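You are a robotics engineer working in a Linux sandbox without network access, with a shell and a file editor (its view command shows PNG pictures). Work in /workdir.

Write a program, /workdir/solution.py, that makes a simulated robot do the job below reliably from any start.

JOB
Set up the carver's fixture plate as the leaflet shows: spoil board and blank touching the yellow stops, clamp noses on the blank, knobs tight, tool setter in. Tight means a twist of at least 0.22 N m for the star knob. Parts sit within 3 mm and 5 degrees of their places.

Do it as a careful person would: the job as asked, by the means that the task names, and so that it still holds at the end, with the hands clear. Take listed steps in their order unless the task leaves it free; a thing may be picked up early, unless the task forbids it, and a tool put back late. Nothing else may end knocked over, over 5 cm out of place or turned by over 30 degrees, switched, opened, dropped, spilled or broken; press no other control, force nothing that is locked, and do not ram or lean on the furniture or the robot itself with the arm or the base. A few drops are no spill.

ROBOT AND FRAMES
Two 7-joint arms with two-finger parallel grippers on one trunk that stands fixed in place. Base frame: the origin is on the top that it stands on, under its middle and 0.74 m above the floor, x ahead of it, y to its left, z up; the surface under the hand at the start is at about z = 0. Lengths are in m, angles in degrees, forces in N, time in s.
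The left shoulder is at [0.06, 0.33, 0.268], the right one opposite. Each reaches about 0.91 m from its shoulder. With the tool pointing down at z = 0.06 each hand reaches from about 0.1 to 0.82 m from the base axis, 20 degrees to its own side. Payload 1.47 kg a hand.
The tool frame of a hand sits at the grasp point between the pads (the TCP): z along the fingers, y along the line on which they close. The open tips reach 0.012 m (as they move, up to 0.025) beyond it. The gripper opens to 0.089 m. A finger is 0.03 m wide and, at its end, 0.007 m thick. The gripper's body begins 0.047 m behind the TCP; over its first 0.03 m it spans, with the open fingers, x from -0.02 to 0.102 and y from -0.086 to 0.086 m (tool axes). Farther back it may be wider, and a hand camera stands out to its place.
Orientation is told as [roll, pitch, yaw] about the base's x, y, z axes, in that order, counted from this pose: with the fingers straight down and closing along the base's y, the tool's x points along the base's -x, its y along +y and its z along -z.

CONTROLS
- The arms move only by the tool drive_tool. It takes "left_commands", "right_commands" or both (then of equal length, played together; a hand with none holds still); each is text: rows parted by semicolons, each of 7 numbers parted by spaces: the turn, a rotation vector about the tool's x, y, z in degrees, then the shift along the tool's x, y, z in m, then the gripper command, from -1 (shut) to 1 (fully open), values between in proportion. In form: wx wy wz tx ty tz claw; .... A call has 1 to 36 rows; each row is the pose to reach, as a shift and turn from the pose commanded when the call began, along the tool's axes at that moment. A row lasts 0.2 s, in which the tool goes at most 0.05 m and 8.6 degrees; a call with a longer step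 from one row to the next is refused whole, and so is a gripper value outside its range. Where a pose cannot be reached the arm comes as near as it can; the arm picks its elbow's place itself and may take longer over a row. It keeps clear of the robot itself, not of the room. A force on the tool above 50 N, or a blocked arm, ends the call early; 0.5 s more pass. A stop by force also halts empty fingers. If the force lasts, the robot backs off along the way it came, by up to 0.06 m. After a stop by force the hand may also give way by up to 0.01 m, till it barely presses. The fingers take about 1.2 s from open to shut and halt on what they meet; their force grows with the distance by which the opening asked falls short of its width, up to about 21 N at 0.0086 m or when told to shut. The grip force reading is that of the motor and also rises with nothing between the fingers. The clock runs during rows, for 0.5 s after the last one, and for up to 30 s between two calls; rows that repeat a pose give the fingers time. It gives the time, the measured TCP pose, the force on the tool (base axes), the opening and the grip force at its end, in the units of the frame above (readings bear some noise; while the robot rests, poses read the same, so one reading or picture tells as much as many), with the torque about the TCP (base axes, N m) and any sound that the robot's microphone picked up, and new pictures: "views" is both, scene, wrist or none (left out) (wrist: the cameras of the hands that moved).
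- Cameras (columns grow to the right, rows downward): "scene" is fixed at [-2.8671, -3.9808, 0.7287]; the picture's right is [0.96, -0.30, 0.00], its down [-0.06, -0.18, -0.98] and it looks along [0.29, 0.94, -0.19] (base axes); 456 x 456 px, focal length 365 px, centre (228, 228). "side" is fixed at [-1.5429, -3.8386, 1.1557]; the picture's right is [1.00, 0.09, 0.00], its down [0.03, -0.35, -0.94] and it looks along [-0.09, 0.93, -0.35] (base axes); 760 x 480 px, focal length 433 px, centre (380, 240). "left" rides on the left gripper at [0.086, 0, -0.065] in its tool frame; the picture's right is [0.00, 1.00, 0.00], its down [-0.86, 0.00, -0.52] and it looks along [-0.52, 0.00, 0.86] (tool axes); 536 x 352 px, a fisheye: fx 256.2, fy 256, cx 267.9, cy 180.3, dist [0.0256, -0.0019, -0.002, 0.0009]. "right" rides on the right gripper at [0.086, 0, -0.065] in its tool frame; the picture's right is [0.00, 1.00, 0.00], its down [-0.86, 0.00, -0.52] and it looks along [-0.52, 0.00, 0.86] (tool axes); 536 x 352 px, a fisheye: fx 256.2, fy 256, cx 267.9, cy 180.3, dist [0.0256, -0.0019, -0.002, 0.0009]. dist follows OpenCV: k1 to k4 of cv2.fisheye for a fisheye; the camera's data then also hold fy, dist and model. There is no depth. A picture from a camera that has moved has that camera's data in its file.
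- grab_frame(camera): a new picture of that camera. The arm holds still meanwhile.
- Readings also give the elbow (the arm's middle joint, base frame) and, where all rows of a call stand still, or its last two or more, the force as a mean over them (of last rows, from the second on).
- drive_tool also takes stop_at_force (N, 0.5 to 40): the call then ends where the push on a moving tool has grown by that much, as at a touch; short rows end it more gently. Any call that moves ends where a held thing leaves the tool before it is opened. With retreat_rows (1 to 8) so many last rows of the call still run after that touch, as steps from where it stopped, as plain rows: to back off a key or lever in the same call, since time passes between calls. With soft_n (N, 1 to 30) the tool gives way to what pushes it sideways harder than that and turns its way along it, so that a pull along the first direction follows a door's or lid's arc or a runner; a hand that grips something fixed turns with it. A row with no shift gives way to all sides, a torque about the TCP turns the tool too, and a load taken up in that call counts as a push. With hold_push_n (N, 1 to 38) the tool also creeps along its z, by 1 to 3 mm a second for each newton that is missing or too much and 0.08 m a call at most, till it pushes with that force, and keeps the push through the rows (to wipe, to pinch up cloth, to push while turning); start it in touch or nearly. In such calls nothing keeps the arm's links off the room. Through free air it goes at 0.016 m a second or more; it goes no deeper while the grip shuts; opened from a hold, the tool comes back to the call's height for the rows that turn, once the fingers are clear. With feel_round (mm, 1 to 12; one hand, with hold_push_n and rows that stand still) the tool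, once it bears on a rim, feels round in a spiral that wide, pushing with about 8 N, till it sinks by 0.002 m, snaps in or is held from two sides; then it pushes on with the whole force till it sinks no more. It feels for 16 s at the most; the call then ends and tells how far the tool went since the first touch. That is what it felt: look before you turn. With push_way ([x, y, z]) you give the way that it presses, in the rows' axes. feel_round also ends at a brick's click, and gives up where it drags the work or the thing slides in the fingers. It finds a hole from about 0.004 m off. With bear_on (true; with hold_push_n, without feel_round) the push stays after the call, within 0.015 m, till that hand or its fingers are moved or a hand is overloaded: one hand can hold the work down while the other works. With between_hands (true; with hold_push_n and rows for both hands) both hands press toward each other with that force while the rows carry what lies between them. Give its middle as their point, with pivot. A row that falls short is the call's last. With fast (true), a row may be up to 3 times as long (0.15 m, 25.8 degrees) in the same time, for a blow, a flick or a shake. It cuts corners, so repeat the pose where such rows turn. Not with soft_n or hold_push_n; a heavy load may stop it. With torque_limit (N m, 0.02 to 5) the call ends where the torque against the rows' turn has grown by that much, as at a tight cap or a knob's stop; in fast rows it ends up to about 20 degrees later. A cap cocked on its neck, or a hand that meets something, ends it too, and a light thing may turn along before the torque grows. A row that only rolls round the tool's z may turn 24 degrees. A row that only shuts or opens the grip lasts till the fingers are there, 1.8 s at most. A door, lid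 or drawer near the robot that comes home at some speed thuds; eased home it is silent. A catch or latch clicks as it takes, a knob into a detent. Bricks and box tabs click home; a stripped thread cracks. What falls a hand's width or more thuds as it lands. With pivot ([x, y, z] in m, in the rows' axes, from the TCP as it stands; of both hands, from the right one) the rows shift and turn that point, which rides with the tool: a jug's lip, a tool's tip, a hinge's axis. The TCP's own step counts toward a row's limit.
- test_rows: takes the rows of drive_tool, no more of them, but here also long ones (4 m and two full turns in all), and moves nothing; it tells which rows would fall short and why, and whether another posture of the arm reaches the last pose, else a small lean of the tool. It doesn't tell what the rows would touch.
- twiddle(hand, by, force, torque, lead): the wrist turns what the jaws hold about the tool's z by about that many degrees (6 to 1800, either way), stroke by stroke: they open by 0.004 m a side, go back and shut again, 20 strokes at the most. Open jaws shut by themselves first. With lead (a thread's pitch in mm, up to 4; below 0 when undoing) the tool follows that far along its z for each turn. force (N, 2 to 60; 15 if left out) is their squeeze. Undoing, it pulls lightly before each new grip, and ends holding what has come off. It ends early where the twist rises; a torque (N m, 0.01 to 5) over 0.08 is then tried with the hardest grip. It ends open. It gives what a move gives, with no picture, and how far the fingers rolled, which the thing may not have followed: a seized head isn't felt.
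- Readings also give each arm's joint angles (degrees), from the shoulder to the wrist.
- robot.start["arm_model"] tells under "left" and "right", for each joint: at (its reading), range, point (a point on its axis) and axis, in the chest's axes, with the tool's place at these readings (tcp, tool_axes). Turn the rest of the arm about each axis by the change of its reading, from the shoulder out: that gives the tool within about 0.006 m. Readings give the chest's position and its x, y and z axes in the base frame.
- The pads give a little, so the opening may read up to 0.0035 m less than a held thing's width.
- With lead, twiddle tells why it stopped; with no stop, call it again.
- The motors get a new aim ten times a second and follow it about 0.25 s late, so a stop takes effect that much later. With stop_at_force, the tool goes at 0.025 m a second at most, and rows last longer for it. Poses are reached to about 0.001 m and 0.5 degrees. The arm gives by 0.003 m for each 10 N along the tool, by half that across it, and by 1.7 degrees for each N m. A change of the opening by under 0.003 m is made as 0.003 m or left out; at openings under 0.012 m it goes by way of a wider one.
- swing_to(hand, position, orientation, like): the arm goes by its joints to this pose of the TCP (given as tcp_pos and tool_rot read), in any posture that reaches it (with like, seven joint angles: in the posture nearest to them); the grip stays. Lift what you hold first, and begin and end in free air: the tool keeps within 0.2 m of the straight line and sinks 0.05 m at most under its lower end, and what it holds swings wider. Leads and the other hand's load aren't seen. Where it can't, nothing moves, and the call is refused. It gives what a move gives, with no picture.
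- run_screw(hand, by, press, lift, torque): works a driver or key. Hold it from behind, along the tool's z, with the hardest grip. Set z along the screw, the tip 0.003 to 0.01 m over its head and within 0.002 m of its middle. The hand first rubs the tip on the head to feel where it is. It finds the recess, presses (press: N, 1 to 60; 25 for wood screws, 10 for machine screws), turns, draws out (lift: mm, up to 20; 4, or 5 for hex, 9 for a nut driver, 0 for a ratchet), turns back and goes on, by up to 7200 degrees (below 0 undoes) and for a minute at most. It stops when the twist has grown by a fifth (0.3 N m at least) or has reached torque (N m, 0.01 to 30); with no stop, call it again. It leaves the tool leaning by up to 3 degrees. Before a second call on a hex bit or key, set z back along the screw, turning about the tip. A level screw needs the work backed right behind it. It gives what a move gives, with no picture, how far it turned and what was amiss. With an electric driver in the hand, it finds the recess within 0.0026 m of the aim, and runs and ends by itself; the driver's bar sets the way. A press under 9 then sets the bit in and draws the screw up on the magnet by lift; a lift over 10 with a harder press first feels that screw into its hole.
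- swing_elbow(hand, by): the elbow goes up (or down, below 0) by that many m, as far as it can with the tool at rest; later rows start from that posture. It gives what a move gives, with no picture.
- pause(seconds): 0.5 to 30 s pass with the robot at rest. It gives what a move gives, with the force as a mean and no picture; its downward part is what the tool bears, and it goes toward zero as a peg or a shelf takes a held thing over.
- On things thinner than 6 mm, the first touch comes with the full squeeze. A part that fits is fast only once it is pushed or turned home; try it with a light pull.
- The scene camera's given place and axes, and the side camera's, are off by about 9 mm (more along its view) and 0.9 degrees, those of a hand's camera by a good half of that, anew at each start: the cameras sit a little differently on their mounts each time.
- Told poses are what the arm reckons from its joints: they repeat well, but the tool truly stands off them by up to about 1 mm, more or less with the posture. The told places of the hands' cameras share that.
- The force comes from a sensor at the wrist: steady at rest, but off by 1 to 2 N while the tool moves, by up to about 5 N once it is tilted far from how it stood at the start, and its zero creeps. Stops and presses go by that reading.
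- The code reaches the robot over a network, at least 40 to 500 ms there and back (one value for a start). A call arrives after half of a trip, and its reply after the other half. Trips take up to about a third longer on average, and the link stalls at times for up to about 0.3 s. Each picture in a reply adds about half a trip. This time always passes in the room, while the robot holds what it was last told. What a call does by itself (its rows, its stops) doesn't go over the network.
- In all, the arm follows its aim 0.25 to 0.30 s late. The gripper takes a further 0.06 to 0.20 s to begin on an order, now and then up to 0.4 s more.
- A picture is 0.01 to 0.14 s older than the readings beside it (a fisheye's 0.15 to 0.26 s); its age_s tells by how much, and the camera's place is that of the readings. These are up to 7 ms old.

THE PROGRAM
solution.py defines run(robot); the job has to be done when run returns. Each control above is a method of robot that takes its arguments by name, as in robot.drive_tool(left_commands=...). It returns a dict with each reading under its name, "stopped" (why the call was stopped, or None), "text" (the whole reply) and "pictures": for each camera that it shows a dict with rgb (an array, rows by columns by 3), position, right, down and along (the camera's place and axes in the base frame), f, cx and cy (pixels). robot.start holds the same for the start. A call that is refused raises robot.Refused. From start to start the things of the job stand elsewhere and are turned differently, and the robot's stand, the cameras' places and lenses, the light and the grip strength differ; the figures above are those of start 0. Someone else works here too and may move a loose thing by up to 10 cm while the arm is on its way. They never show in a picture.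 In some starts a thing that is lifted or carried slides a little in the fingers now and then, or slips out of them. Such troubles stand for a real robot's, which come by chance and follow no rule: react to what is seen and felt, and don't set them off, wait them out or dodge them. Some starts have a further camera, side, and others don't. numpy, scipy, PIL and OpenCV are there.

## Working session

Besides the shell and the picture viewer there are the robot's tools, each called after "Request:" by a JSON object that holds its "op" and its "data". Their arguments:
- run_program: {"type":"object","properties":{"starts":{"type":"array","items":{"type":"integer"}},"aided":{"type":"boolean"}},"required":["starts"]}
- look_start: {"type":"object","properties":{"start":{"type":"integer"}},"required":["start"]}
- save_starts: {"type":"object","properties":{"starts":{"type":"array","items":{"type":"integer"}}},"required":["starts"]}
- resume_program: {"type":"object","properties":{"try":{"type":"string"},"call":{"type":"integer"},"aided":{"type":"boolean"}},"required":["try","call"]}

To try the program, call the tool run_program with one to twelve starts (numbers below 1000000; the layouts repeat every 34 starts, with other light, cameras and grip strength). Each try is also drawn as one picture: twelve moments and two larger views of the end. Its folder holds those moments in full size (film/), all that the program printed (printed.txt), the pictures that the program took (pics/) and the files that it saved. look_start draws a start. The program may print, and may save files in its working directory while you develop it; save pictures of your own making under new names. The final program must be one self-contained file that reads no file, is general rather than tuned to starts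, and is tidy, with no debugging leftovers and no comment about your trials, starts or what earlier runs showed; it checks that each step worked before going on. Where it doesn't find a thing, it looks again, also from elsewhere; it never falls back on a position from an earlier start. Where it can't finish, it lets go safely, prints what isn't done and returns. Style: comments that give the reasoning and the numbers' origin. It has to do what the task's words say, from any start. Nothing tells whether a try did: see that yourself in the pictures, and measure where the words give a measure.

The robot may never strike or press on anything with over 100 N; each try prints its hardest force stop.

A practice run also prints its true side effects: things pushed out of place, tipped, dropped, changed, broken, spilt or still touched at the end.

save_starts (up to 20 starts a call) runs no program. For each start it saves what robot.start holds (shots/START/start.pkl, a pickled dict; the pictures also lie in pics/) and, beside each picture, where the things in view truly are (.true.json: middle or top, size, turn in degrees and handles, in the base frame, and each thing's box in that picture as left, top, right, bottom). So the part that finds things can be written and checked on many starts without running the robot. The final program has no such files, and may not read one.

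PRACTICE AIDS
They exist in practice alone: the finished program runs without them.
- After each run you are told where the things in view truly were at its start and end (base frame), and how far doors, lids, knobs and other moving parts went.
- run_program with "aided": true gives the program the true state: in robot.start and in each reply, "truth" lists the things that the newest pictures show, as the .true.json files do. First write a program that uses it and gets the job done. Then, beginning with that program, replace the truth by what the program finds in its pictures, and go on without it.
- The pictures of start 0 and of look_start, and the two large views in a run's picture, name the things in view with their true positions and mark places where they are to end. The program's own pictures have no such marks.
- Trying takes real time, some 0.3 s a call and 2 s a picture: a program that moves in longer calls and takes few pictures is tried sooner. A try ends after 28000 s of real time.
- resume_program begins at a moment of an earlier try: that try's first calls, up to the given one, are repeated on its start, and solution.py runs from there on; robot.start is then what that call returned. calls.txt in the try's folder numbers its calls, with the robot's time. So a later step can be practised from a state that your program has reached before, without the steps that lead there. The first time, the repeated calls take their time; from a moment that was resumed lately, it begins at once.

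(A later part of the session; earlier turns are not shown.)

```bash
cd /workdir && cat src/f_job.py
```

```text
# ------------------------------------------------------------------------------- handling a part

# A push that counts as a touch: the force reading is off by up to 2 N while the tool moves.
TOUCH = 4.5
# At rest the reading is steady, and this push will do: both boards slide under 1.5 N.
SNUG = 2
# A push that counts as running into something on a way that should be free.
BUMP = 8
# Near a touch each row goes 1 mm: a stop acts 0.25 s late and the arm gives 0.3 mm for each N.
CREEP = 0.001
# How far a part may be off the planned grip, along and about the tool's axes: just gripped, it
# still stands at the height at which it was seen; once lifted it can slide any way along the pads.
GRIPPED = np.array([0.003, 0.0003, 0.0002, 0.005, 0.01, 0.005])
FIRM = np.array([0.0002, 0.0003, 0.0002, 0.005, 0.005, 0.005])
SLIDING = np.array([0.001, 0.0003, 0.004, 0.005, 0.1, 0.005])


class Handler:
    """Picks parts up, carries them and sets them down, with whichever arm the plan names.

    part is the one being worked on. Grasps are planned as if a knob were round; spun is the turn
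    about its axis from that to where its lobes really are.
    """

    def __init__(self, bench):
        self.bench = bench
        self.part = self.grasp = self.spun = None

    @property
    def arm(self):
        return self.bench.arm

    @property
    def holding(self):
        return self.part is not None and self.part.held is not None

    def descend(self, tool, above, slant=0):
        """Come down to a little above a tool pose, ready to stop at anything in the way."""
        arm, target = self.arm, shift(above * Z) @ tool
        bend = target @ shift(-slant * Z)
        over = shift(max(arm.T[2, 3] - bend[2, 3], 0) * Z) @ bend
        if not arm.can_drive([over, bend, tool, bend, over]):
            raise Trouble("the arm cannot come down there")
        arm.slant = slant
        rows = line(arm.T, over, 0.01) + line(over, bend, 0.005) + line(bend, target, 0.005) * bool(slant)
        if arm.drive(rows, stop_at_force=BUMP):
            raise Trouble("the hand met something on its way down")
        if norm((arm.T - target)[:3, 3]) > 0.003:
            raise Trouble("the arm fell short on its way down")

    def lower(self, tool, above, below):
        """Creep down through a tool pose until something is felt; tells how far above it that was."""
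        self.arm.move(shift(-below * Z) @ tool, CREEP, shift(above * Z) @ tool, stop_at_force=TOUCH)
        return self.arm.T[2, 3] - tool[2, 3]

    def hold(self, held):
        self.part.held, self.part.T = held, self.arm.T @ held
        self.grasp = self.grasp._replace(held=held)
        self.arm.load = apply(held, self.part.shape.corners)

    def in_hand(self, view, held, leeway, searches=(6, 4, 3, 3)):
        """The held part's pose in the tool frame as a view has it, and the misfit.

        Any change of colour counts as an edge: the hand's shadow and the glare alter the part's own.
        """
        T, misfit = fit(self.part.shape, view.tool @ held @ self.spun, [view], leeway, view.tool[:3, :3], searches, ANY)
        return inv(view.tool) @ T @ inv(self.spun), misfit

    def pick(self, part, way, grasp):
        arm, self.part, self.grasp, self.spun = self.arm, part, grasp, inv(way.tool @ grasp.held) @ part.T
        self.descend(way.tool, 0.008, way.slant)
        part.views = []
        arm.move(way.tool, 2 * CREEP, shift(0.008 * Z) @ way.tool, stop_at_force=BUMP)
        if arm.T[2, 3] > way.tool[2, 3] + 0.0025:
            raise Trouble("the fingers met something beside it")
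        # The pads centre the part between them; along them it stays where it was.
        expected = shift((inv(arm.T) @ way.tool)[:3, 3] * (1, 0, 1)) @ grasp.held
        arm.set_opening(0)
        # The pads give by up to 3.5 mm, and a knob is 3 mm wider over two opposite lobes.
        if not -0.0045 < arm.opening - grasp.width < 0.0035:
            raise Trouble("the fingers did not close on it")
        view = self.bench.showing(part, arm.T @ expected, arm.picture())
        # A pose well off the expected one has to suit the edges clearly better.
        fits = [self.in_hand(view, shift(x * X) @ expected, GRIPPED) for x in (0, -0.012, -0.006, 0.006, 0.012)]
        held, misfit = min(fits, key=lambda result: result[1] + CLEARLY * (norm((result[0] - expected)[:3, 3]) > 0.004))
        seen, coloured = view.agreement(part.shape, arm.T @ held)
        dev("grip", part.shape.name, arm.side, "tilt", round(angle(way.tool[:3, 2], -Z)), "open", arm.opening, "at", part.middle, "fit", (held - expected)[:3, 3] * 1000, misfit, seen, coloured, "q", np.degrees(arm.q).round().astype(int).tolist())
        dev("   way up", misfit, self.in_hand(view, expected @ CLAMP.reversed, GRIPPED)[1] - misfit, part.T[2, :3], TRUE(part)) if part.shape is CLAMP else None
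        # Rolled over onto its back a clamp looks much the same; only this picture is close enough to tell.
        if part.shape is CLAMP and self.in_hand(view, expected @ CLAMP.reversed, GRIPPED)[1] < misfit - CLEARLY / 3:
            part.T = part.T @ CLAMP.reversed
            raise Trouble("it lies the other way up")
        # In deep shade between the fingers, little of the part's colour is left.
        if seen < 0.2:
            held = expected
        elif coloured < 0.15 or (misfit > 0.7 and seen > 0.6) or norm((held - expected)[:3, 3]) > 0.005:
            raise Trouble("it does not sit in the fingers as planned")
        part.picked.append(part.T)
        # The sighting before the grip and the one in it are about equally good.
        self.hold(blend(expected, held, 0.5 * (misfit < 0.5)))
        if arm.move(shift(LIFT_OFF * Z) @ arm.T, 0.005, stop_at_force=2 * BUMP):
            self.let_go()
        if not self.holding or arm.rise():
            raise Trouble("it did not come up with the hand")

    def has_slid(self):
        """Take up a new pose in the fingers if it suits the newest picture clearly better."""
        if self.arm.opening < self.grasp.width - 0.006:
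            raise Trouble("it has slipped out of the fingers")
        view = self.arm.view()
        as_before = self.in_hand(view, self.part.held, FIRM, (3, 3))[1]
        starts = [shift([x, 0, z]) @ self.part.held for x, z in ((0, 0), (0, 0.003), (0, 0.006), (0, 0.01), (0.003, 0))]
        held, misfit = min((self.in_hand(view, start, SLIDING) for start in starts), key=lambda result: result[1])
        dev("in hand", (held - self.part.held)[:3, 3] * 1000, np.degrees(rotation_between(self.part.held, held))[1], as_before, misfit, "SLID" * int(misfit < as_before - 0.12))
        if misfit > as_before - CLEARLY:
            return False
        self.hold(held)
        return True

    def carry(self, goals, square=False):
        """Bring the held part over the handiest goal; returns that goal and the view from there."""
        for _ in range(3):
            way = plan_delivery(self.arm, self.part.shape, self.grasp, goals,
                                self.bench.relief(without=self.part), square)
            if way is None:
                raise Trouble("there is no room to set it down as it is held")
            goal = way.tool @ self.part.held
            self.bench.send(self.arm, way.posture)
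            view = self.bench.look()
            if not self.has_slid():
                return goal, view
        raise Trouble("it keeps sliding in the fingers")

    def let_go(self, slack=0.004):
        part = self.part
        part.T = self.arm.T @ part.held
        self.arm.set_opening(self.grasp.width + 2 * slack)
        part.held, self.arm.load, part.views = None, NO_LOAD, []

    def leave(self):
        if self.arm.rise():
            raise Trouble("the hand caught on something as it rose")

    def lay_by(self):
        """Set the held part down on a bare spot, as nearly upright as the grip allows.

        If it has turned in the fingers, it may have to come down askew or just as it hangs.
        """
        arm, part, bench = self.arm, self.part, self.bench
        self.leave()
        askew = [[turn(inv(part.held)[:3, 1], a) for a in (lean, -lean)] for lean in (5, 15, 30)]
        upright, *others = attitudes(part.shape, part.picked[-1])
        for turns in (upright, askew[0], *others, *askew[1:], [TOOL_DOWN @ part.held]):
            goals = lay_bys(bench, part, turns)
            if plan_delivery(arm, part.shape, self.grasp, goals, bench.relief(without=part)):
                break
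        tool = self.carry(goals)[0] @ inv(part.held)
        self.descend(tool, 0.006)
        self.lower(tool, 0.006, 0.006)
        # A steep board needs room to topple between the fingers.
        self.let_go(0.016 if part.shape in BOARDS and part.lean > 45 else 0.006)
        self.leave()
        bench.digest(bench.look(), part)

    def slide(self, part, way, move, by_top):
        """Slide a part along with the shut fingertips, pressing on its top or pushing it from behind."""
        arm = way.arm
        self.bench.send(arm, way.posture, 0)
        self.descend(way.tool, 0.004 * by_top)
        part.views = []
        if not by_top:
            arm.move(shift(move) @ arm.T, 0.003, stop_at_force=BUMP)
            part.T = shift((arm.T - way.tool)[:3, 3] * (1, 1, 0) - RUN_UP * unit(move)) @ part.T
            # The tips may have got under its side.
            arm.move(shift(-0.01 * unit(move)) @ arm.T)
        elif self.lower(way.tool, 0.004, 0.004) > -0.0035:
            # The pressure needs a second to build up.
            arm.drive([arm.T] * 5 + line(arm.T, shift(move) @ arm.T, 0.004), hold_push_n=TOUCH)
            part.T = shift(move) @ part.T
        self.leave()

    def recover(self):
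        """After a mishap: put down what is still held, get clear, and look at what lies below."""
        arm, part = self.arm, self.part
        if part is not None and part.shape in BOARDS and part.picked and part.place is None:
            self.bench.dropped.add(part.shape)
        if self.holding and arm.opening > self.grasp.width - 0.006:
            return self.lay_by()
        if self.holding:
            self.bench.parts.remove(part)
            part.held, arm.load = None, NO_LOAD
        if arm.opening > arm.aim + 0.003:
            arm.set_opening(arm.opening + 0.008)
        self.leave()
        arm.set_opening(max(arm.aim, 0.04))
        self.bench.digest(self.bench.look(), part)


# --------------------------------------------------------------------------------------- the job

Step = collections.namedtuple("Step", "shape place")
# The leaflet's steps in their order, each part with its pose in the plate's frame.
STEPS = ([Step(STOP, shift([*xy, -SPIGOT])) for xy in STOP_HOLES]
         + [Step(SPOIL, turn(Z, 90)), Step(BLANK, shift(SPOIL.height * Z) @ turn(Z, 90))]
         + [Step(POST, shift([*xy, -SPIGOT])) for xy in POST_HOLES]
         + [Step(CLAMP, shift([*xy, STACK]) @ turn(Z, 180 * (xy[0] > 0)) @ shift(-CLAMP_HOLE)) for xy in STUDS]
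         + [Step(KNOB, shift([*xy, STACK + CLAMP.height])) for xy in STUDS]
         + [Step(SETTER, shift([*POCKET, -POCKET_DEPTH]))])
# How far above its place a part first meets the rim of its hole or the tip of its stud.
ENTRY = {**SUNK, CLAMP: STUD_HEIGHT - STACK, KNOB: STUD_HEIGHT - STACK - CLAMP.height}
# Offsets to try where a part does not go in: rings no further apart than the fits are loose.
SEARCH = [r * turn(Z, a)[:3, 0]
          for r, spacing in ((0, 360), (0.0012, 60), (0.0024, 36)) for a in range(0, 360, spacing)]
# The studs' pitch in mm, and a twist with a good margin over the 0.22 N m that counts as tight.
PITCH, TIGHT = 1.25, 0.3


class Job(Handler):
    def __init__(self, robot):
        super().__init__(Bench(robot))
        self.fitted = [None] * len(STEPS)

    def open_steps(self):
        return [n for n, part in enumerate(self.fitted) if part is None or part.place is None]

    def work(self):
        """Do the first open step until none is left; a step opens again if its part is disturbed."""
        self.bench.get_bearings()
        self.bench.survey()
        tries, upset = collections.Counter(), False
        while self.open_steps():
            n = self.open_steps()[0]
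            tries[n] += 1
            if tries[n] > 20:
                raise Trouble(f"the {STEPS[n].shape.name} could not be put in its place")
            try:
                if upset:
                    self.recover()
                    upset = False
                self.attempt(n, tries[n] % 3 == 0)
                for arm in self.bench.arms if n not in self.open_steps() else ():
                    arm.shunned.clear()
            except Trouble as trouble:
                print(f"{STEPS[n].shape.name}: {trouble}.")
                # Whatever the cause, another posture is worth trying next.
                self.arm.shunned.append(self.arm.tried)
                upset = True

    def attempt(self, n, afresh):
        """A board that lies nearly in its place is only pushed home, unless that has failed twice."""
        step = STEPS[n]
        for part in self.bench.loose(step.shape) if step.shape in BOARDS and not afresh else ():
            off = cdist(apply(part.T, step.shape.corners), apply(self.bench.plate @ step.place, step.shape.corners))
            if off.min(1).max() < 0.012:
                self.part = part
                return self.finish(n)
        return self.seat(n) if self.fetch(step) else self.lay_by()

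    def goals(self, step):
        spin = ROUND if step.shape is KNOB else step.shape.spin
        # A board is set down 3 mm short of the stops and then pushed up to them.
        place = shift(-0.003 * (X + Y) * (step.shape in BOARDS)) @ step.place
        return [self.bench.plate @ place @ turn(Z, a) for a in range(0, 360, spin)]

    def choose(self, step):
        """The next move as (part, way, grasp, whether it ends in the step's place).

        A part that cannot go there in one move is first stood on a bare spot; one that cannot
        be picked at all has its neighbours cleared away.
        """
        bench = self.bench
        footprint = apply(bench.plate @ step.place, step.shape.corners)
        parts = sorted(bench.loose(step.shape),
                       key=lambda part: (not bench.on_plate(part.middle), part is not self.part,
                                         part.lean > 30, part.misfit > 0.4))
        if not parts:
            raise Trouble("none is to be seen")
        intruders = [part for part in bench.movable()
                     if beyond(footprint, apply(part.T, part.shape.skin)).min() < 0.004]
        gaps = {part: beyond(np.vstack(part.bodies), apply(parts[0].T, step.shape.skin)).min()
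                for part in bench.movable() if part not in parts}
        neighbours = sorted((part for part in gaps if gaps[part] < 0.06), key=gaps.get)
        for twist, in_the_way in ((PLAIN_TWIST, []), (np.inf, neighbours)):
            for part in parts:
                if not bench.lying_on(part) and not set(intruders) - {part}:
                    flat = step.shape in BOARDS and part.lean < 10
                    plan = plan_move(bench, part, self.goals(step), twist, square=step.shape is KNOB, anyhow=flat)
                    if plan:
                        return part, *plan, True
            for part in [*intruders, *bench.lying_on(parts[0]), *parts, *in_the_way]:
                for turns in attitudes(part.shape, part.T):
                    plan = (not bench.lying_on(part)
                            and plan_move(bench, part, lay_bys(bench, part, turns), twist, anyhow=True))
                    if plan:
                        return part, *plan, False
        self.part = parts[0]
        plan = self.part.certain and plan_slide(bench, self.part)
        if plan:
            dev("slide", self.part.middle, plan[1], plan[2], plan[0].arm.side, plan[0].tool[:3, 2], np.degrees(plan[0].posture).round().tolist())
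            self.slide(self.part, *plan)
        bench.inspect(self.part)
        raise Trouble("it had to be slid into the open" if plan else "no hand can get at it")

    def fetch(self, step):
        """Pick up the part that has to move next; tells whether it can go straight to its place."""
        bench = self.bench
        if not bench.loose(step.shape):
            bench.survey([step.shape], [] if self.part is None else [self.part.middle])
        looked_at, inspected = None, []
        for _ in range(8):
            self.part, way, grasp, direct = self.choose(step)
            # Someone may move things while the arm is on its way, so the last look is from close by.
            to_go = way.tool @ shift(-way.slant * Z) - self.arm.T
            ready = looked_at is self.part and way.arm is self.arm and norm(to_go[:2, 3]) < 0.03
            bench.send(way.arm, way.posture, way.opening)
            if ready:
                self.pick(self.part, way, grasp)
                return direct
            bench.digest(bench.look(), self.part)
            if self.part in bench.parts and not self.part.certain and self.part not in inspected:
                bench.inspect(self.part)
                inspected.append(self.part)
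            if self.part not in bench.parts:
                raise Trouble("it is no longer where it was")
            looked_at = self.part
        raise Trouble("it does not stay in one place")

    def seat(self, n):
        bench, part, step = self.bench, self.part, STEPS[n]
        goal, view = self.carry(self.goals(step), part.shape is KNOB)
        plate = plate_seen_from(view, bench.plate, goal[:3, 3])
        dev("plate", (plate - bench.plate)[:3, 3] * 1000)
        tool = plate @ inv(bench.plate) @ goal @ inv(part.held)
        if part.shape in BOARDS:
            self.lay_board(tool)
        elif part.shape is KNOB:
            self.screw_down(tool)
        else:
            self.insert(tool, ENTRY[part.shape])
        self.leave()
        self.finish(n)

    def finish(self, n):
        part, place = self.part, STEPS[n].place
        if part.shape in BOARDS:
            self.push_home(part, place)
        self.fitted[n], part.place, part.T = part, place, self.bench.plate @ place
        self.bench.dropped.discard(part.shape)
        self.check(part)

    def insert(self, tool, entry):
        """Feel a pin or the setter into its hole, or a clamp over its stud."""
        self.descend(tool, entry + 0.004)
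        for offset in SEARCH:
            aim = shift(offset) @ tool
            height = self.lower(aim, entry + 0.002, 0.003)
            dev("insert", offset * 1000, (self.arm.T - tool)[:3, 3] * 1000, self.arm.force)
            if height < entry / 2:
                return self.let_go()
            self.arm.move(shift((entry + 0.003) * Z) @ aim)
        raise Trouble("it does not go in")

    def lay_board(self, tool):
        self.descend(tool, 0.005)
        height = self.lower(tool, 0.005, 0.004)
        dev("board", (self.arm.T - tool)[:3, 3] * 1000)
        if height > 0.003:
            raise Trouble("it does not come down flat")
        self.let_go()

    def push_home(self, board, place):
        """Push lengthwise, then across with the fingers apart to square the board, until a look shows it home.

        Only the very last push is firm: a board that slides along a stop under load may jump off it.
        So nothing but the look tells of a gap at the end stop, and the next push then goes further.
        A gap is seen to about 0.3 mm; the limits begin just above that.
        """
        further = 0
        for allowed in PLAY * np.array([0.5, 0.75, 1, 1.5]):
            self.push_boards(Y, 0, further)
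            self.push_boards(X, 0.03, firmly=board.shape is BLANK)
            board.T = self.bench.plate @ place
            (at_end, *at_side), lean = self.bench.against_stops(board, self.fitted[:len(STOP_HOLES)])
            dev("against", at_end * 1000, max(at_side) * 1000, lean)
            if lean > 3.5:
                raise Trouble("it leans a stop over")
            if at_end < allowed and max(at_side) < allowed + PLAY / 2:
                return
            further = PLAY / 2 * (at_end > allowed)
        raise Trouble("it does not stay against the stops")

    def push_boards(self, direction, opening, further=0, firmly=False):
        """Push the boards to half way through the stops' play, or further; firmly: until the stops push back.

        The stops sit loose in their holes, and a blank that stands 1 mm proud of the spoil board
        leans them over by 6 degrees. So the fingers' edges span both boards, with the tips a little ahead.
        """
        bench = self.bench
        home = apply(STEPS[3].place, SPOIL.corners) @ direction
        now = [apply(inv(bench.plate) @ part.T, part.shape.corners) @ direction for part in bench.parts
               if part.shape in BOARDS and bench.on_plate(part.middle)]
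        gap = home.min() - np.min([home, *now]) + 0.006
        edge = (bench.plate @ shift((home.min() + PLAY / 2 - gap) * direction + 0.006 * Z)
                @ turn(np.cross(direction, Z), 3))
        spot = tip_reach(opening) * Z - FINGER_WIDTH / 2 * direction
        tools = [edge @ tool_pose(spot, angle(X, direction) + flip) for flip in (0, 180)]
        options = itertools.chain(*ways(bench.arms, tools, [opening] * 2, bench.relief(), [0]))
        way = min(options, key=lambda way: way.cost + (way.arm is not self.arm), default=None)
        if way is None:
            raise Trouble("there is no room to push it up to the stops")
        arm, along = way.arm, bench.plate[:3, :3] @ direction
        bench.send(arm, way.posture, way.opening)
        self.descend(way.tool, 0)
        idle = arm.feel(0 * along)

        def short():
            return gap + further + (way.tool - arm.T)[:3, 3] @ along

        arm.move(shift(short() * along) @ arm.T, CREEP, stop_at_force=TOUCH)
        # A stop by force comes late, at some 10 N, so the rest is felt in small steps.
        met = False
        for _ in range(15):
            if not met and (firmly or short() > 0):
                met = (idle - arm.feel(0.3 * CREEP * along)) @ along > SNUG
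        home = short() < 2 * PLAY and (met or not firmly)
        dev("push", direction, short() * 1000, gap * 1000, met)
        arm.move(shift(-0.006 * along) @ arm.T)
        self.leave()
        if not home:
            raise Trouble("it does not meet the stops")

    def screw_down(self, tool):
        arm, entry = self.arm, ENTRY[KNOB]
        self.descend(tool, entry + 0.004)
        height = self.lower(tool, entry + 0.004, 0.003 - entry)
        dev("knob on stud", (arm.T - tool)[:3, 3] * 1000, arm.force)
        if abs(height - entry) > 0.0025:
            # The hub may have caught the first thread, which only a slow lift frees without a jerk.
            arm.move(shift(0.006 * Z) @ arm.T, CREEP)
            raise Trouble("it does not meet the stud's tip")
        rolled, travel = 0, 360e3 * entry / PITCH
        while rolled < 1.5 * travel:
            stopped = arm.call("twiddle", hand=arm.side, by=900, lead=PITCH, torque=TIGHT)
            rolled += arm.reply["fingers rolled"]
            dev("twiddle", (arm.T - tool)[:3, 3] * 1000, rolled, stopped, np.degrees(arm.q).round().astype(int).tolist())
            # One rise of the twist may be a jolt; it counts when a fresh grip meets it again at once.
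            if stopped and arm.reply["fingers rolled"] < 15:
                break
        self.let_go()
        if "torque asked" not in (stopped or ""):
            raise Trouble("it does not get tight")
        if rolled < 0.85 * travel:
            raise Trouble("it got tight before it was down on the clamp")

    def check(self, newest):
        """Look over the fitted parts; one that two views show astray counts as loose again.

        The newest needs more views that show it right than astray; for the others one will do.
        """
        bench = self.bench
        if self.arm.aim < 0.04:
            self.arm.set_opening(0.04)
        views = [bench.look()]
        # A knob that has got tight on its stud can be nowhere else.
        for part in [part for part in self.fitted
                     if part is not None and part.place is not None and part.shape is not KNOB]:
            verdicts = collections.Counter()
            for looks in range(5):
                if looks:
                    views.append(bench.look_at(part.middle, 0.2, unlike=views[-2:]))
                astray, T = bench.astray(part, views[-1])
                verdicts[astray] += 1
                if verdicts[True] == 2:
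                    print(f"The {part.shape.name} is not in its place.")
                    part.place, part.T = None, T
                    break
                cleared = verdicts[False] > verdicts[True] if part is newest else verdicts[False] or not verdicts[True]
                if cleared:
                    break
        bench.digest(views[-1])

    def stand_down(self):
        """Put down what is still held, take both hands clear, and tell what is left undone."""
        for action in [self.recover] * 2 * bool(self.open_steps()) + [arm.retire for arm in self.bench.arms]:
            try:
                action()
            except Trouble as trouble:
                print(f"While standing down: {trouble}.")
        undone = [STEPS[n].shape.name for n in self.open_steps()]
        print("Not done: " + ", ".join(undone) + "." if undone else "The fixture is set up.")


def run(robot):
    job = Job(robot)
    try:
        job.work()
    except Trouble as trouble:
        print(f"Giving up: {trouble}.")
    job.stand_down()
```

```bash
cd /workdir && sed -n 255,362p src/d_bench.py
```

```text
                better = distance < 0.85 * part.range or len(part.views) < 2
                # A dropped board's colour may run into that of the other woods, so those stay as they are known.
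                better = coloured < 0.6 or (better and not (colour is WOODS and self.dropped - {part.shape}))
                if part.place is not None or part.held is not None:
                    settled.append(part)
                elif seen > 0.6 and coloured < 0.25 and distance < SIGHT:
                    gone.append(part)
                else:
                    (open_to_change if part is focus or (seen > 0.7 and better) else settled).append(part)
            for new in self.sightings(view, colour, settled):
                # It is a known part if it lies where that one does, or else if that one has vanished.
                same = ([part for part in open_to_change if beyond(np.vstack(part.bodies), new.middle) < 0.012]
                        or [part for part in gone if part.shape is new.shape])
                if same:
                    old = min(same, key=lambda part: norm(part.middle - new.middle))
                    old.take_in(new, self.elbow_room(new.middle, without=old) < new.shape.radius + 0.005)
                    (gone if old in gone else open_to_change).remove(old)
                else:
                    self.parts.append(new)
            self.parts = [part for part in self.parts if part not in gone]
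            for shape in colour:
                while self.missing(shape) < 0:
                    self.parts.remove(max(self.loose(shape), key=lambda part: part.misfit + part.range))

    def showing(self, part, T, view):
        """A view with all marked that may hide a part in a pose.

        A body cannot hide the part if a plane has it on one side, and part and camera on the other.
        """
        own = np.vstack([apply(T, part.shape.corners), view.eye])
        if part.place is not None:
            own = own[own[:, 2] > self.plate[2, 3] - 0.001]
        others = [body for other in self.parts if other is not part for body in other.bodies]
        others += [apply(self.plate, body) for body in (PLATE_BODY, *STUD_BODIES)]
        hiding = [body for body in others
                  if not ((body.min(0) > own.max(0) - 0.001) | (body.max(0) < own.min(0) + 0.001)).any()]
        view = copy.copy(view)
        view.clear = view.clear & ~view.cover(hiding, 2)
        return view

    def measure(self, part, view):
        """A fitted part's place and its pose as one view has them, and the misfit; None if too little shows."""
        place = plate_seen_from(view, self.plate, part.middle) @ inv(self.plate) @ part.T
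        shape, view = {**STACKED, **TOPS}.get(part.shape, part.shape), self.showing(part, place, view)
        view.painted = {}
        seen, coloured = view.agreement(shape, place)
        if seen < 0.5 or norm(part.middle - view.eye) > 0.3:
            return None
        if part.shape in TOPS:
            return place, *fit(shape, place, [view], SEATED * (15, 15, 1, 1, 1, 1), searches=(6, 4, 3, 2), colour=ANY)
        T, misfit = fit(shape, place, [view], searches=(10, 6, 3, 3))
        return place, T, misfit if coloured > 0.3 else 1

    def astray(self, part, view):
        """Whether a view shows a fitted part off its place (None if it shows too little), and its pose there."""
        measured = self.measure(part, view)
        if measured is None:
            return None, part.T
        place, T, misfit = measured
        turned = np.degrees(norm(rotation_between(T, place)))
        dev("   check", part.shape.name, f"misfit {misfit:.2f} off {norm((T - place)[:2, 3]) * 1000:.1f} turned {turned:.1f}")
        # Cocked in its pocket, the setter may seem in place from one side, but its button has the wrong outline.
        misshapen = misfit > (0.25 if part.shape is SETTER else 0.6)
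        return bool(misshapen or norm((T - place)[:2, 3]) > MOST_OFF or turned > MOST_TURNED), T

    def against_stops(self, board, stops):
        """The gap between a board and each stop, and the most that a stop leans; zeros if no view shows it.

        A stop's top that stands further off its hole than the play allows tells the lean, to about a degree.
        """
        views = []
        for _ in range(4):
            views.append(self.look_at(board.middle, 0.2, unlike=views) if views else self.look())
            measured = [self.measure(part, views[-1]) for part in (board, *stops)]
            if all(result is not None and result[2] < 0.45 for result in measured):
                board.T, gaps, leans = measured[0][1], [], []
                for hole, top, _ in measured[1:]:
                    off = (top - hole)[:2, 3]
                    foot = hole[:2, 3] + unit(off) * min(norm(off), PLAY)
                    gaps.append(beyond(np.vstack(board.bodies), foot) - STOP.corners[:, 0].max())
                    leans.append(np.degrees((norm(off) - PLAY) / (STOP.height - SPIGOT)))
                dev("   stops", np.array(gaps) * 1000, np.array(leans))
                return gaps, max(leans)
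        return [0] * len(stops), 0

    def inspect(self, part):
        """Look at a part from close by and from other sides, until its pose is beyond doubt."""
        taken = part.views[-1:]
        for _ in range(3):
            taken.append(self.look_at(part.middle, 0.2, unlike=taken))
            self.digest(taken[-1], part)
            if part not in self.parts or part.certain:
                return

    def survey(self, wanted=SHAPES, first=()):
        """Look over the bench from afar, then closer from other sides, then along its rim, until all is found."""
        inner = [(0.5, 0.33), (0.17, 0.33), (0.12, 0), (0.52, 0), (0.5, -0.33), (0.17, -0.33)]
        rim = [(0.66, 0.3), (0.55, 0.52), (0.15, 0.52), (0, 0.15),
               (0, -0.15), (0.15, -0.52), (0.55, -0.52), (0.66, -0.3)]
        taken = collections.defaultdict(list)
        for spots, distance in ((inner, 0.33), (inner, 0.26), (rim, 0.28), (inner, 0.3)):
            spots = [(x, y + self.plate[1, 3]) for x, y in spots[::1 if self.arm.side == "left" else -1]]
            for spot in [tuple(point[:2]) for point in first] + spots:
                if not any(self.missing(shape) for shape in wanted):
                    return
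                views = taken[tuple(np.round(spot, 1))]
                views.append(self.look_at(np.array([*spot, 0]), distance, unlike=views))
                self.digest(views[-1])
```

```bash
cd /workdir && sed -n 130,400p src/c_motion.py; cat x_gap.py
```

```text
            if not len(todo):
                break
        return q, ~np.isin(np.arange(len(q)), todo)

    def postures(self, targets):
        """All postures for each target, with the number of the target that each one reaches.

        With the last joint given, the wrist's place is known; that fixes the elbow's bend, and the
        rest follows in closed form, twice for the wrist and twice again for the shoulder.
        """
        def about(axis, angles):
            return Rotation.from_rotvec(np.outer(angles, axis)).as_matrix()

        def seen_from(R, v):
            return (v[..., None, :] @ R)[:, 0]

        (tool,), (points,), _ = self.forward(np.zeros((1, 7)))
        upper, fore, hand = np.diff([points[1], points[3], points[5], tool[:3, 3]], axis=0)
        choices = itertools.product(range(len(targets)), np.linspace(*self.limits[6], 42)[1:-1], (1, -1))
        which, q7, branch = np.array(list(choices)).T
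        which, twist = which.astype(int), self.handed * Z
        R6 = targets[which, :3, :3] @ tool[:3, :3].T @ about(twist, -q7)
        wrist = targets[which, :3, 3] - R6 @ hand - self.shoulder
        bend = ((wrist ** 2).sum(1) - upper @ upper - fore @ fore) / (2 * norm(upper) * norm(fore))
        q4 = np.radians(angle(upper, fore)) + np.arccos(np.clip(bend, -1, 1))
        in4, in6 = seen_from(about(Y, q4), upper) + fore, seen_from(R6, wrist)
        lean = in4[:, 2] / np.hypot(in6[:, 0], in6[:, 2])
        q6 = np.arctan2(-in6[:, 0], in6[:, 2]) + branch * np.arccos(np.clip(lean, -1, 1))
        R5 = R6 @ about(Y, -q6)
        in5 = seen_from(R5, wrist) * np.sign(in4[:, :1])
        q5 = self.handed * np.arctan2(-in5[:, 1], in5[:, 0])
        R3 = R5 @ about(twist, -q5) @ about(Y, -q4)
        q1, q3 = self.handed * np.arctan2([R3[:, 1, 2], R3[:, 2, 1]], [R3[:, 0, 2], -R3[:, 2, 0]])
        q = np.c_[q1, np.arccos(np.clip(R3[:, 2, 2], -1, 1)), q3, q4, q5, q6, q7]
        q = np.vstack([q, q * (1, -1, 1, 1, 1, 1, 1) + (np.pi, 0, np.pi, 0, 0, 0, 0)])
        q = (q + np.pi) % (2 * np.pi) - np.pi
        keep = np.tile((abs(bend) < 1) & (abs(lean) < 1), 2) & self.allows(q)
        return q[keep], np.tile(which, 2)[keep]

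    def guard_gap(self, points):
        """How far points lie outside the zone round this arm's column that the robot keeps its hands out of.

        By test_rows it is 0.068 m in radius, and set forward by 17 mm at the foot and 7 mm higher up.
        """
        x, y, z = np.moveaxis(points - self.shoulder * (1, 1, 0), -1, 0)
        return np.hypot(x - np.where(z < 0.095, 0.017, 0.007), y) - 0.068 + np.maximum(z - 0.19, 0)

    def allows(self, q):
        """Within the joints' limits, and not wound so far that the hand must have passed behind the shoulder."""
        return ((q > self.limits[:, 0]) & (q < self.limits[:, 1])).all(1) & (abs(q[:, 0] + q[:, 2]) < np.pi)

    def balls(self, q, hand):
        """The tool poses, and the middles and radii of the links' balls followed by the hand's."""
        moves = self.moves(q)
        tools = moves[:, 6] @ self.tool
        middles = np.concatenate([apply_each(moves[:, self.carriers], self.middles), carry(tools, hand[:, :3])], 1)
        return tools, middles, np.r_[LINK_BALLS[:, 4], hand[:, 3]]


class Arm:
    """One arm with its hand and camera.

    load: the held part's corners in the tool frame; slant: how far the hand has to back out before it can rise.
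    """

    def __init__(self, robot, side, room):
        self.robot, self.side, self.room = robot, side, room
        self.chain = Chain(robot.start, side)
        self.other = None
        self.mount, self.plate = CAMERA_MOUNT, None
        self.tint = bench_tint(np.asarray(robot.start["pictures"][side]["rgb"]))
        self.aim, self.load, self.slant = FULL_OPENING, NO_LOAD, 0
        self.tried, self.shunned = self.chain.told, []
        self.trail = collections.deque(maxlen=12)
        self.dice = np.random.default_rng(0)
        self.read(robot.start)

    def read(self, reply):
        rotation = Rotation.from_euler("xyz", reply[self.side + "_tool_rot"], degrees=True).as_matrix()
        self.T = pose(rotation, reply[self.side + "_tcp_pos"]) @ TOOL_DOWN
        self.q = np.radians(reply[self.side + "_joint angles"])
        self.opening = reply[self.side + "_opening"]
        self.force = np.array(reply[self.side + "_force"])
        self.reply = reply

    def call(self, control, **arguments):
        """Use one of the robot's controls; tells why it was stopped, if it was."""
        try:
            self.read(getattr(self.robot, control)(**arguments))
        except self.robot.Refused as refusal:
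            raise Trouble(f"{control} was refused: {refusal}") from None
        return self.reply["stopped"]

    def rows(self, poses):
        """Rows count from the measured pose, so the servo's steady error cancels out."""
        steps = [inv(self.T) @ T for T in poses]
        rows = [(*Rotation.from_matrix(step[:3, :3]).as_rotvec(degrees=True), *step[:3, 3],
                 2 * self.aim / FULL_OPENING - 1) for step in steps]
        return {self.side + "_commands": "; ".join(" ".join(f"{value:.5f}" for value in row) for row in rows)}

    def foreseen(self, poses):
        """The postures in which drive_tool would go through poses, beginning with the present one."""
        return np.vstack(list(itertools.accumulate(poses, lambda q, T: self.chain.solve(T[None], q)[0],
                                                   initial=self.q[None])))

    def can_drive(self, poses):
        """Whether the robot finds that it can reach poses, and the arm would stay clear of the room in them."""
        air = self.clearance(self.foreseen(poses), self.opening, self.load, self.other.q, aloft=False)
        return air.min() > AIR - SETTLING and "fall short" not in self.robot.test_rows(**self.rows(poses))["text"]

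    def drive(self, poses, views="none", **options):
        """Go through poses, one a row."""
        for first in range(0, len(poses), 36):
            stopped = self.call("drive_tool", **self.rows(poses[first:first + 36]), views=views, **options)
            if stopped:
                return stopped
        return None

    def move(self, target, step=0.04, start=None, **options):
        """Go straight to a pose; start: where the line begins, if the tool stands a little off it."""
        return self.drive(line(self.T if start is None else start, target, step), **options)

    def feel(self, step):
        """Take a small step and tell the force on the tool once it rests.

        The pose's error is left alone: making up for it reverses joints, which jolts the tips by 2 mm.
        """
        self.drive([shift(step) @ self.T] * 4)
        return np.array(self.reply.get(self.side + "_mean force", self.force))

    def set_opening(self, opening):
        self.aim = float(np.clip(opening, 0, FULL_OPENING))
        self.drive([self.T] * 2)

    def picture(self):
        """Two still rows first, because a picture is up to 0.26 s older than the readings."""
        self.drive([self.T] * 2, views="wrist")
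        if self.side not in self.reply["pictures"]:
            self.call("grab_frame", camera=self.side)
        return self.view()

    def view(self):
        view = View(self.reply["pictures"][self.side], self.side, self.T, self.mount, self.tint)
        view.clear &= ~view.cover([apply(self.T, box(*size)) for size in hand_boxes(self.opening)[:9]], 2)
        return view

    def clearance(self, q, opening, load, other_q, aloft=True):
        """The least air round the arm in each posture; aloft: also under the hand and its load."""
        hand = hand_balls(opening)
        if len(load):
            # Five balls along the load's longest extent.
            middle = load.mean(0)
            along = np.linalg.svd(load - middle, full_matrices=False)[2][0]
            reach = (load - middle) @ along
            girth = norm(load - middle - np.outer(reach, along), axis=1).max()
            spots = middle + np.outer(np.linspace(-1, 1, 5) * max(abs(reach).max() - girth / 2, 0), along)
            hand = np.vstack([hand, np.c_[spots, np.full(5, girth)]])
        tools, middles, radii = self.chain.balls(q, hand)
        _, theirs, their_radii = self.other.chain.balls(other_q[None], hand_balls(FULL_OPENING))
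        robot = np.vstack([MAST, self.other.chain.column, np.c_[theirs[0], their_radii]])
        # Links can meet only if three or more joints lie between them.
        carriers = np.r_[self.chain.carriers, np.full(len(hand), 7)]
        near, far = np.nonzero(carriers[:, None] + 3 <= carriers)
        apart = [ball_gap(middles, robot) - radii - SWING_AIR * aloft,
                 (ball_gap(middles, self.chain.column) - radii)[:, carriers > 2],
                 norm(middles[:, near] - middles[:, far], axis=2) - radii[near] - radii[far]]
        shell = carry(tools, np.vstack([hand_shell(round(opening, 2)), load]))
        gaps = [gap + AIR - CLOSE_AIR for gap in (*apart, self.room.gap(shell))]
        gaps += [arm.chain.guard_gap(shell[:, :len(shell[0]) - len(load)]) + AIR - GUARD_AIR
                 for arm in (self, self.other)]
        gaps += [(self.room.gap(middles) - radii)[:, (carriers > 0) & (carriers < 7)],
                 (middles[..., 2] - radii - self.room.floor + WAY_AIR)[:, (carriers > 1) & (carriers < 6)]]
        if aloft:
            gaps.append(shell[..., 2] - self.room.floor + WAY_AIR)
        return np.min([gap.reshape(len(q), -1).min(1) for gap in gaps], 0)

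    def reach(self, tools, opening, load=NO_LOAD, slant=0):
        """For each tool pose, the best posture to come straight down on it from, and its cost.

        The cost is infinite where there is none. The other arm is taken to be at rest.
        slant: the length of a last stretch that runs along the fingers instead.
        """
        stages = [np.array(tools)]
        if slant:
            stages += [shift(LIFT_OFF * Z) @ stages[0] @ shift(-back * Z) for back in (0, slant)]
        lifts = np.maximum(HOVER - carry(stages[-1], np.vstack([hand_corners(opening), load]))[..., 2].min(1), 0)
        for _ in range(2):
            stages.append(stages[-1].copy())
            stages[-1][:, 2, 3] += lifts / 2
        best, costs = np.zeros((len(tools), 7)), np.full(len(tools), np.inf)
        q, which = self.chain.postures(stages[0])
        # Prefer a plain posture near the present one, not stretched, with the last joint well in range.
        cost = (0.12 * norm((q - self.q) * JOINT_WEIGHTS, axis=1) + 0.25 * abs(q[:, 2]) + 0.25 * abs(q[:, 4])
                + 0.4 * ramp(abs(q[:, 6]), 2.0, 2.7) + 0.5 * ramp(q[:, 3], 0.9, 0.5) + (abs(q[:, 2]) > PLAIN_TWIST))
        # Each target's postures are tried from the cheapest on, four at a time.
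        order = np.lexsort((cost, which))
        rank = np.arange(len(q)) - np.searchsorted(which[order], which[order])
        for batch in range(12):
            trying = order[(rank // 4 == batch) & (cost[order] < costs[which[order]])]
            posture, air = q[trying], np.full(len(trying), np.inf)
            for stage in stages:
                if len(trying):
                    posture, reached = self.chain.solve(stage[which[trying]], posture)
                    air = np.minimum(air, self.clearance(posture, opening, load, REST, aloft=stage is stages[-1]))
                    keep = reached & self.chain.allows(posture) & (air > AIR)
                    trying, posture, air = trying[keep], posture[keep], air[keep]
            # A posture in which things went wrong costs more, and is given up after the third time.
            mishaps = ramp(cdist(posture, np.reshape(self.shunned, (-1, 7))), 0.5, 0.2).sum(1)
            totals = cost[trying] + 0.6 * ramp(air, WAY_AIR, AIR) + np.where(mishaps < 2.5, mishaps, np.inf)
            for n, above, total in zip(which[trying], posture, totals):
                if total < costs[n]:
                    best[n], costs[n] = above, total
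        return best, costs

    def route(self, goal):
        """Postures that lead to the goal by straight joint moves, from a lazily checked road map."""
        def air(q):
            return self.clearance(q, self.opening, self.load, self.other.q)

        def tilt(q):
            return np.degrees(np.arccos(np.clip(-self.chain.forward(q)[0][:, 2, 2], -1, 1)))

        def free(q):
            """Near the ends, which may be tight, less air has to do."""
            needed = (at_ends - 0.003 + 0.025 * cdist(q * JOINT_WEIGHTS, nodes[:2] * JOINT_WEIGHTS)).min(1)
            return (air(q) > np.minimum(needed, WAY_AIR)) & (tilt(q) < most_tilt) & (abs(q[:, 2]) < most_twist)

        nodes, verdicts = np.array([self.q, goal]), {}
        # swing_to keeps to the posture asked for only while the tool points more or less down.
        at_ends, most_tilt = air(nodes), max(45, tilt(nodes).max() + 5)
        most_twist = max(PLAIN_TWIST, *abs(nodes[:, 2])) + 0.3
        for spread in (None, 0, 0.25, 0.5, 0.9, 0.5):
            if spread is not None:
                q = np.linspace(self.q, goal, 7).repeat(8, 0) + self.dice.normal(0, spread, (56, 7))
                raised = self.chain.forward(q)[0]
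                raised[:, 2, 3] += np.tile(np.linspace(0.02, 0.23, 8), 7)
                raised[:, :3, :3] = Rotation.from_rotvec(np.cross(Z, raised[:, :3, 2])).as_matrix() @ raised[:, :3, :3]
                # Out of an awkward posture, the way it came is the likeliest way.
                q = np.vstack([self.chain.solve(raised, q)[0], *(self.trail if spread == 0.25 else ())])
                nodes = np.vstack([nodes, q[self.chain.allows(q) & free(q)]])
            # Every further leg costs a halt; a length of zero means that there is no leg.
            lengths = cdist(nodes * JOINT_WEIGHTS, nodes * JOINT_WEIGHTS) + 0.3
            for _ in range(2 * len(nodes)):
                for leg in [leg for leg, fine in verdicts.items() if not fine]:
                    lengths[leg] = 0
                before = dijkstra(lengths, indices=0, return_predecessors=True)[1]
                way = [1]
                while way[0] > 0:
                    way.insert(0, before[way[0]])
                if way[0] < 0:
                    break
                for a, b in zip(way, way[1:]):
                    if (a, b) not in verdicts:
                        steps = 3 + int(norm((nodes[a] - nodes[b]) * JOINT_WEIGHTS) / 0.04)
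                        verdicts[a, b] = free(np.linspace(nodes[a], nodes[b], steps)).all()
                if all(verdicts[leg] for leg in zip(way, way[1:])):
                    return nodes[way[1:]]
        raise Trouble(f"the {self.side} arm finds no free way")

    def rise(self):
        """Go straight up until the hand and its load are above everything on the bench.

        If it came in aslant, or the robot's guard holds it down, it first backs out the way the fingers point.
        """
        first, self.slant = self.slant, 0
        for back in (first, 0.008, 0.016, 0.016):
            corners = np.vstack([hand_corners(self.opening), self.load])
            if apply(self.T, corners)[:, 2].min() > HOVER - 0.008:
                return None
            start = self.T @ shift(-back * Z)
            top = shift(max(HOVER - apply(start, corners)[:, 2].min(), 0) * Z) @ start
STEPS[5:] = []
_work = Job.work
TOPF = BLANK.looking([box((-0.09, -0.028, 0.0179), (0.09, 0.028, 0.018))])
def _state(job):
    P = job.bench.plate[:2, 3]; P = np.array([.333 if P[0] > .31 else .283, round(P[1] * 20) / 20 - .002]); s = {}
    for t in job.arm.reply.get('truth', []):
        d = (np.array(t['centre'][:2]) - P) * 1000
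        if 'stop' in t['name']:
            for k, xy in enumerate([(0, 98), (36, 50), (36, -50)]):
                if np.hypot(*(d - xy)) < 6: s[f'y{k}'] = (int(round((d - xy)[int(k == 0)])), t['tilt'])
        if ('board' in t['name'] or 'blank' in t['name']) and np.hypot(*d) < 15: s[t['name'][-5:]] = tuple(d.round().astype(int).tolist())
    return ' '.join(f'{k}={v}'.replace(' ', '') for k, v in sorted(s.items()))
def _jiggle(job, z, move, yaw):
    bench = job.bench; arm = job.arm
    tools = [bench.plate @ tool_pose((0, -0.022, z + tip_reach(0.056)), a) for a in (90, -90)]
    q, c = arm.reach(tools, 0.066); k = c.argmin()
    bench.send(arm, q[k], 0.066); job.descend(tools[k], 0); arm.set_opening(0)
    start = arm.T
    arm.move(shift(move + 0.002 * Z) @ start @ turn(Z, yaw), 0.002); arm.move(shift(-0.0015 * Z) @ arm.T)
    arm.set_opening(0.064); job.leave()
def _more(job):
    _work(job)
    dice = np.random.default_rng(1)
    def report(tag):
        bench = job.bench; part = job.fitted[4]; views = []; out = []
        part.T = bench.plate @ STEPS[4].place
        for k in range(2):
            views.append(bench.look_at(apply(bench.plate, [0, 0.06, 0.02]), 0.17, unlike=views)); v = views[-1]
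            pl = plate_seen_from(v, bench.plate, part.middle); place = pl @ STEPS[4].place; sp = pl @ STEPS[0].place
            T, m = fit(TOPF, place, [v], SEATED * (15, 15, 1, 1, 1, 3), searches=(5, 4, 3, 2), colour=ANY)
            T3, m3 = fit(TOPS[STOP], sp, [v], SEATED * (15, 15, 1, 1, 1, 1), searches=(6, 4, 3, 2), colour=ANY)
            out.append(f'top {(T - place)[1, 3] * 1000:.1f} stop {(T3 - sp)[1, 3] * 1000:.1f} ({m:.1f} {m3:.1f})')
        dev('STATE', tag, _state(job), '|', ' '.join(out))
    report('first')
    for k in range(2):
        try:
            _jiggle(job, 0.004, np.array([-0.0025, -0.0025, 0]), dice.normal(0, 0.4))
            job.push_home(job.fitted[4], STEPS[4].place)
            report('again')
        except Trouble as t: print(t)
Job.work = _more
```

```bash
cd /workdir && ls -d runs/* 2>/dev/null | tail -5; ls | head -100 | tr '\n' ' '; echo; cat t112.py | head -40; cat src/dev.py
```

```text
runs/067_start712
runs/067_start714
runs/067_start724
runs/067_start729
runs/067_start730
NOTES.md __pycache__ a1.txt a2.txt ba.pkl ba.py ba2.py base.py build.sh cam.py carve.py carve_left.pkl carve_right.pkl cases cl.py col.py dims.py dry.py e1.py e2.py e3.py e4.py e5.py e6.py e7.py e8.py e9.py e_a.py e_x.py ed.py endg.py endm.py fin.py kin.py knobs.pkl lay.py lib.py m6.py mk_resume.py mont.py mp.py pf.py pics pv.py rp.py runs seq.py sheet.py shots solution.py src start0 t1.py t10.py t100.py t101.py t102.py t103.py t104.py t105.py t106.py t107.py t108.py t11.py t110.py t111.py t112.py t12.py t13.py t14.py t15.py t16.py t17.py t18.py t19.py t2.py t20.py t21.py t22.py t23.py t24.py t25.py t26.py t27.py t28.py t29.py t3.py t30.py t31.py t32.py t33.py t34.py t35.py t36.py t37.py t38.py t39.py t4.py t40.py t41.py 
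from lib import *
log=load(sys.argv[1]);a,b=int(sys.argv[2]),int(sys.argv[3])
for i in range(a,b):
    n,kw,r=log[i]
    if not isinstance(r,dict) or n=='test_rows':continue
    s=kw.get('hand') or [s for s in('left','right') if s+'_commands' in kw][0]
    line=f"{i} {n[:5]} {s[0]} {np.round(np.array(r[s+'_tcp_pos'])*1000,1)} rot {r[s+'_tool_rot']} F {r.get(s+'_mean force',r[s+'_force'])} o {r[s+'_opening']} {'STOP' if r['stopped'] else ''}"
    if r['pictures'] and r.get('truth'):
        line+='\n      '+' '.join(f"{t['name'][-5:]}{np.round(np.array(t['centre'][:2])*1000).astype(int).tolist()}y{t['yaw']:.0f}t{t['tilt']}" for t in r['truth'] if t['name'][-4:] in('stop','oard','lank'))
    print(line)


# ======================================================================= DEV ONLY
import pickle, time, traceback, zlib
_real_run = run
LOG = []
OUT = []
import builtins
_print = builtins.print
def print(*a): OUT.append(' '.join(map(str, a)) + '\n')
def _slim(r):
    r = dict(r)
    r['pictures'] = {k: {**v, 'rgb': cv2.imencode('.png', np.asarray(v['rgb']))[1].tobytes()} for k, v in (r.get('pictures') or {}).items() if k in ('left', 'right')}
    return r
class Spy:
    def __init__(s, robot):
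        s.r = robot; s.start = robot.start; s.Refused = robot.Refused
        LOG.append(('start', {}, _slim(robot.start)))
    def __getattr__(s, name):
        def f(**kw):
            try: r = getattr(s.r, name)(**kw)
            except s.Refused as e:
                LOG.append((name, kw, str(e))); print(f'[{len(LOG)-1}] REFUSED', name, e); raise
            LOG.append((name, kw, _slim(r)))
            for k in r:
                if 'leant' in k or 'sound' in k or 'heard' in k: print(f'[{len(LOG)-1}] !!!', k, r[k] if 'leant' not in k else '')
            if name == 'swing_to':
                d = np.abs(np.array(r[kw['hand'] + '_joint angles']) - kw['like']).max()
                if d > 25: print(f'[{len(LOG)-1}] swing off by {d:.1f} deg')
            return r
        return f
def run(robot):
    t0 = time.process_time()
    try: _real_run(Spy(robot))
    except Exception as e: print('ENOUGH' if type(e).__name__ == 'Enough' else traceback.format_exc()[-1500:])
    pickle.dump(LOG, open('log.pkl', 'wb'))
    print(f'calls {len(LOG)} cpu {time.process_time()-t0:.0f}')
    open('dev.txt', 'w').write(''.join(OUT))
    _print(''.join(l for l in OUT if not l.startswith('[') or '!!!' in l or 'REFUSED' in l)[-1500:])
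def dev(*a):
    print(f'[{len(LOG)-1}]', *[np.round(x, 4 if np.abs(x).max() < 0.7 and np.ndim(x) == 0 else 2 if np.abs(x).max() > 0.7 else 3) if isinstance(x, (float, np.ndarray)) else x for x in a])

_survey = Bench.survey
def _snap(b, *a):
    _survey(b, *a)
    if not a:
        pickle.dump(dict(plate=b.plate, room=vars(b.room), arms=[(x.mount, x.plate) for x in b.arms], parts=[(p.shape.name, p.T, p.misfit) for p in b.parts]), open('bench.pkl', 'wb'))
        dev('surveyed; missing', {s.name: b.missing(s) for s in SHAPES if b.missing(s)})
Bench.survey = _snap
def TRUE(part):
    for _, _, r in LOG[::-1]:
        if isinstance(r, dict) and r.get('truth'):
            c = [t for t in r['truth'] if part.shape.name.split()[-1] in t['name'] and norm(part.middle - t['centre']) < 0.05]
            if c:
                t = min(c, key=lambda t: norm(part.middle - t['centre']))
                return f"TRUE err {np.round((part.middle - t['centre']) * 1000, 1)} lean {part.lean:.0f}/{t.get('tilt')}"
    return ''
```

```bash
cd /workdir && grep -h "against" runs/0[56]*/dev.txt 2>/dev/null | grep -c "against"; grep -l "against 0 0\|against 0.0 0\|against 0 0 0" runs/*/dev.txt | tail -20; grep -h "against 0 0\|against 0.0 0" runs/*/dev.txt | wc -l; grep -n "stops\|against\|push\|blank:\|STATE" runs/067_start724/dev.txt | head -90
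```

```text
73
runs/027_start5/dev.txt
runs/048_start543/dev.txt
runs/067_start724/dev.txt
3
29:[151] push [0. 1. 0.] -0.21 8.41 False
30:[161] push [1. 0. 0.] -0.4501 9.42 False
31:[164]    stops [ 0.084  0.432 -0.069] [-1.62 -0.02 -1.03]
32:[164] against 0.0836 0.4323 -0.0246
41:[190] push [0. 1. 0.] -0.6159 8.47 False
42:[201] push [1. 0. 0.] -0.3595 9.51 True
43:[204]    stops [-0.1   0.86 -1.25] [-1.51  0.12  8.86]
44:[204] against -0.105 0.86 8.86
45:blank: it leans a stop over.
46:[212] push [0. 1. 0.] -0.4206 6.36 False
47:[226] push [1. 0. 0.] -0.6524 6.74 True
48:[229]    stops [-0.45  0.95 -0.98] [-1.6   0.67  7.28]
49:[229] against -0.4458 0.95 7.28
50:blank: it leans a stop over.
55:[263] push [0. 1. 0.] -0.6218 8.8 False
56:[274] push [1. 0. 0.] -0.5489 9.37 True
57:[279]    stops [ 0.41  0.19 -0.71] [-0.55  0.59  5.29]
58:[279] against 0.4125 0.1936 5.29
59:blank: it leans a stop over.
60:[288] push [0. 1. 0.] -0.31 6.57 False
61:[299] push [1. 0. 0.] -0.6465 6.0 True
62:[304]    stops [-0.04  1.04 -0.12] [-1.15  0.45  6.26]
63:[304] against -0.0393 1.04 6.26
64:blank: it leans a stop over.
65:[312] push [0. 1. 0.] -0.2112 6.08 False
66:[325] push [1. 0. 0.] -0.75 6.4 True
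67:[328]    stops [-0.499  0.675 -0.512] [-1.89  0.87  6.31]
68:[328] against -0.4986 0.6747 6.31
69:blank: it leans a stop over.
74:[359] push [0. 1. 0.] -0.1148 8.92 False
75:[370] push [1. 0. 0.] -0.5465 8.2 True
76:[379] against 0 0 0
80:[385] STATE first blank=(1,0) board=(1,1) y0=(1,0) y1=(1,0) y2=(1,5) | top 0.5 stop 0.0 (0.1 1.0) top 0.4 stop 0.1 (0.1 0.0)
81:[402] push [0. 1. 0.] -0.6112 6.0 False
82:[415] push [1. 0. 0.] -0.5571 6.0 True
83:[418]    stops [-0.226  0.348  0.077] [-1.09  0.61  0.97]
84:[418] against -0.2258 0.3478 0.97
85:[422] STATE again blank=(1,1) board=(1,1) y0=(1,0) y1=(1,0) y2=(1,1) | top 0.8 stop 0.0 (0.2 1.0) top 0.3 stop 0.7 (0.1 0.1)
86:[437] push [0. 1. 0.] -0.0183 6.0 False
87:[447] push [1. 0. 0.] -0.5477 6.0 True
88:[450]    stops [0.066 0.298 0.145] [-1.67  0.63  1.28]
89:[450] against 0.0664 0.2981 1.28
90:[454] STATE again blank=(1,0) board=(1,0) y0=(1,0) y1=(1,0) y2=(1,1) | top 0.3 stop 0.0 (0.2 1.0) top -0.1 stop 0.6 (0.1 0.0)
```

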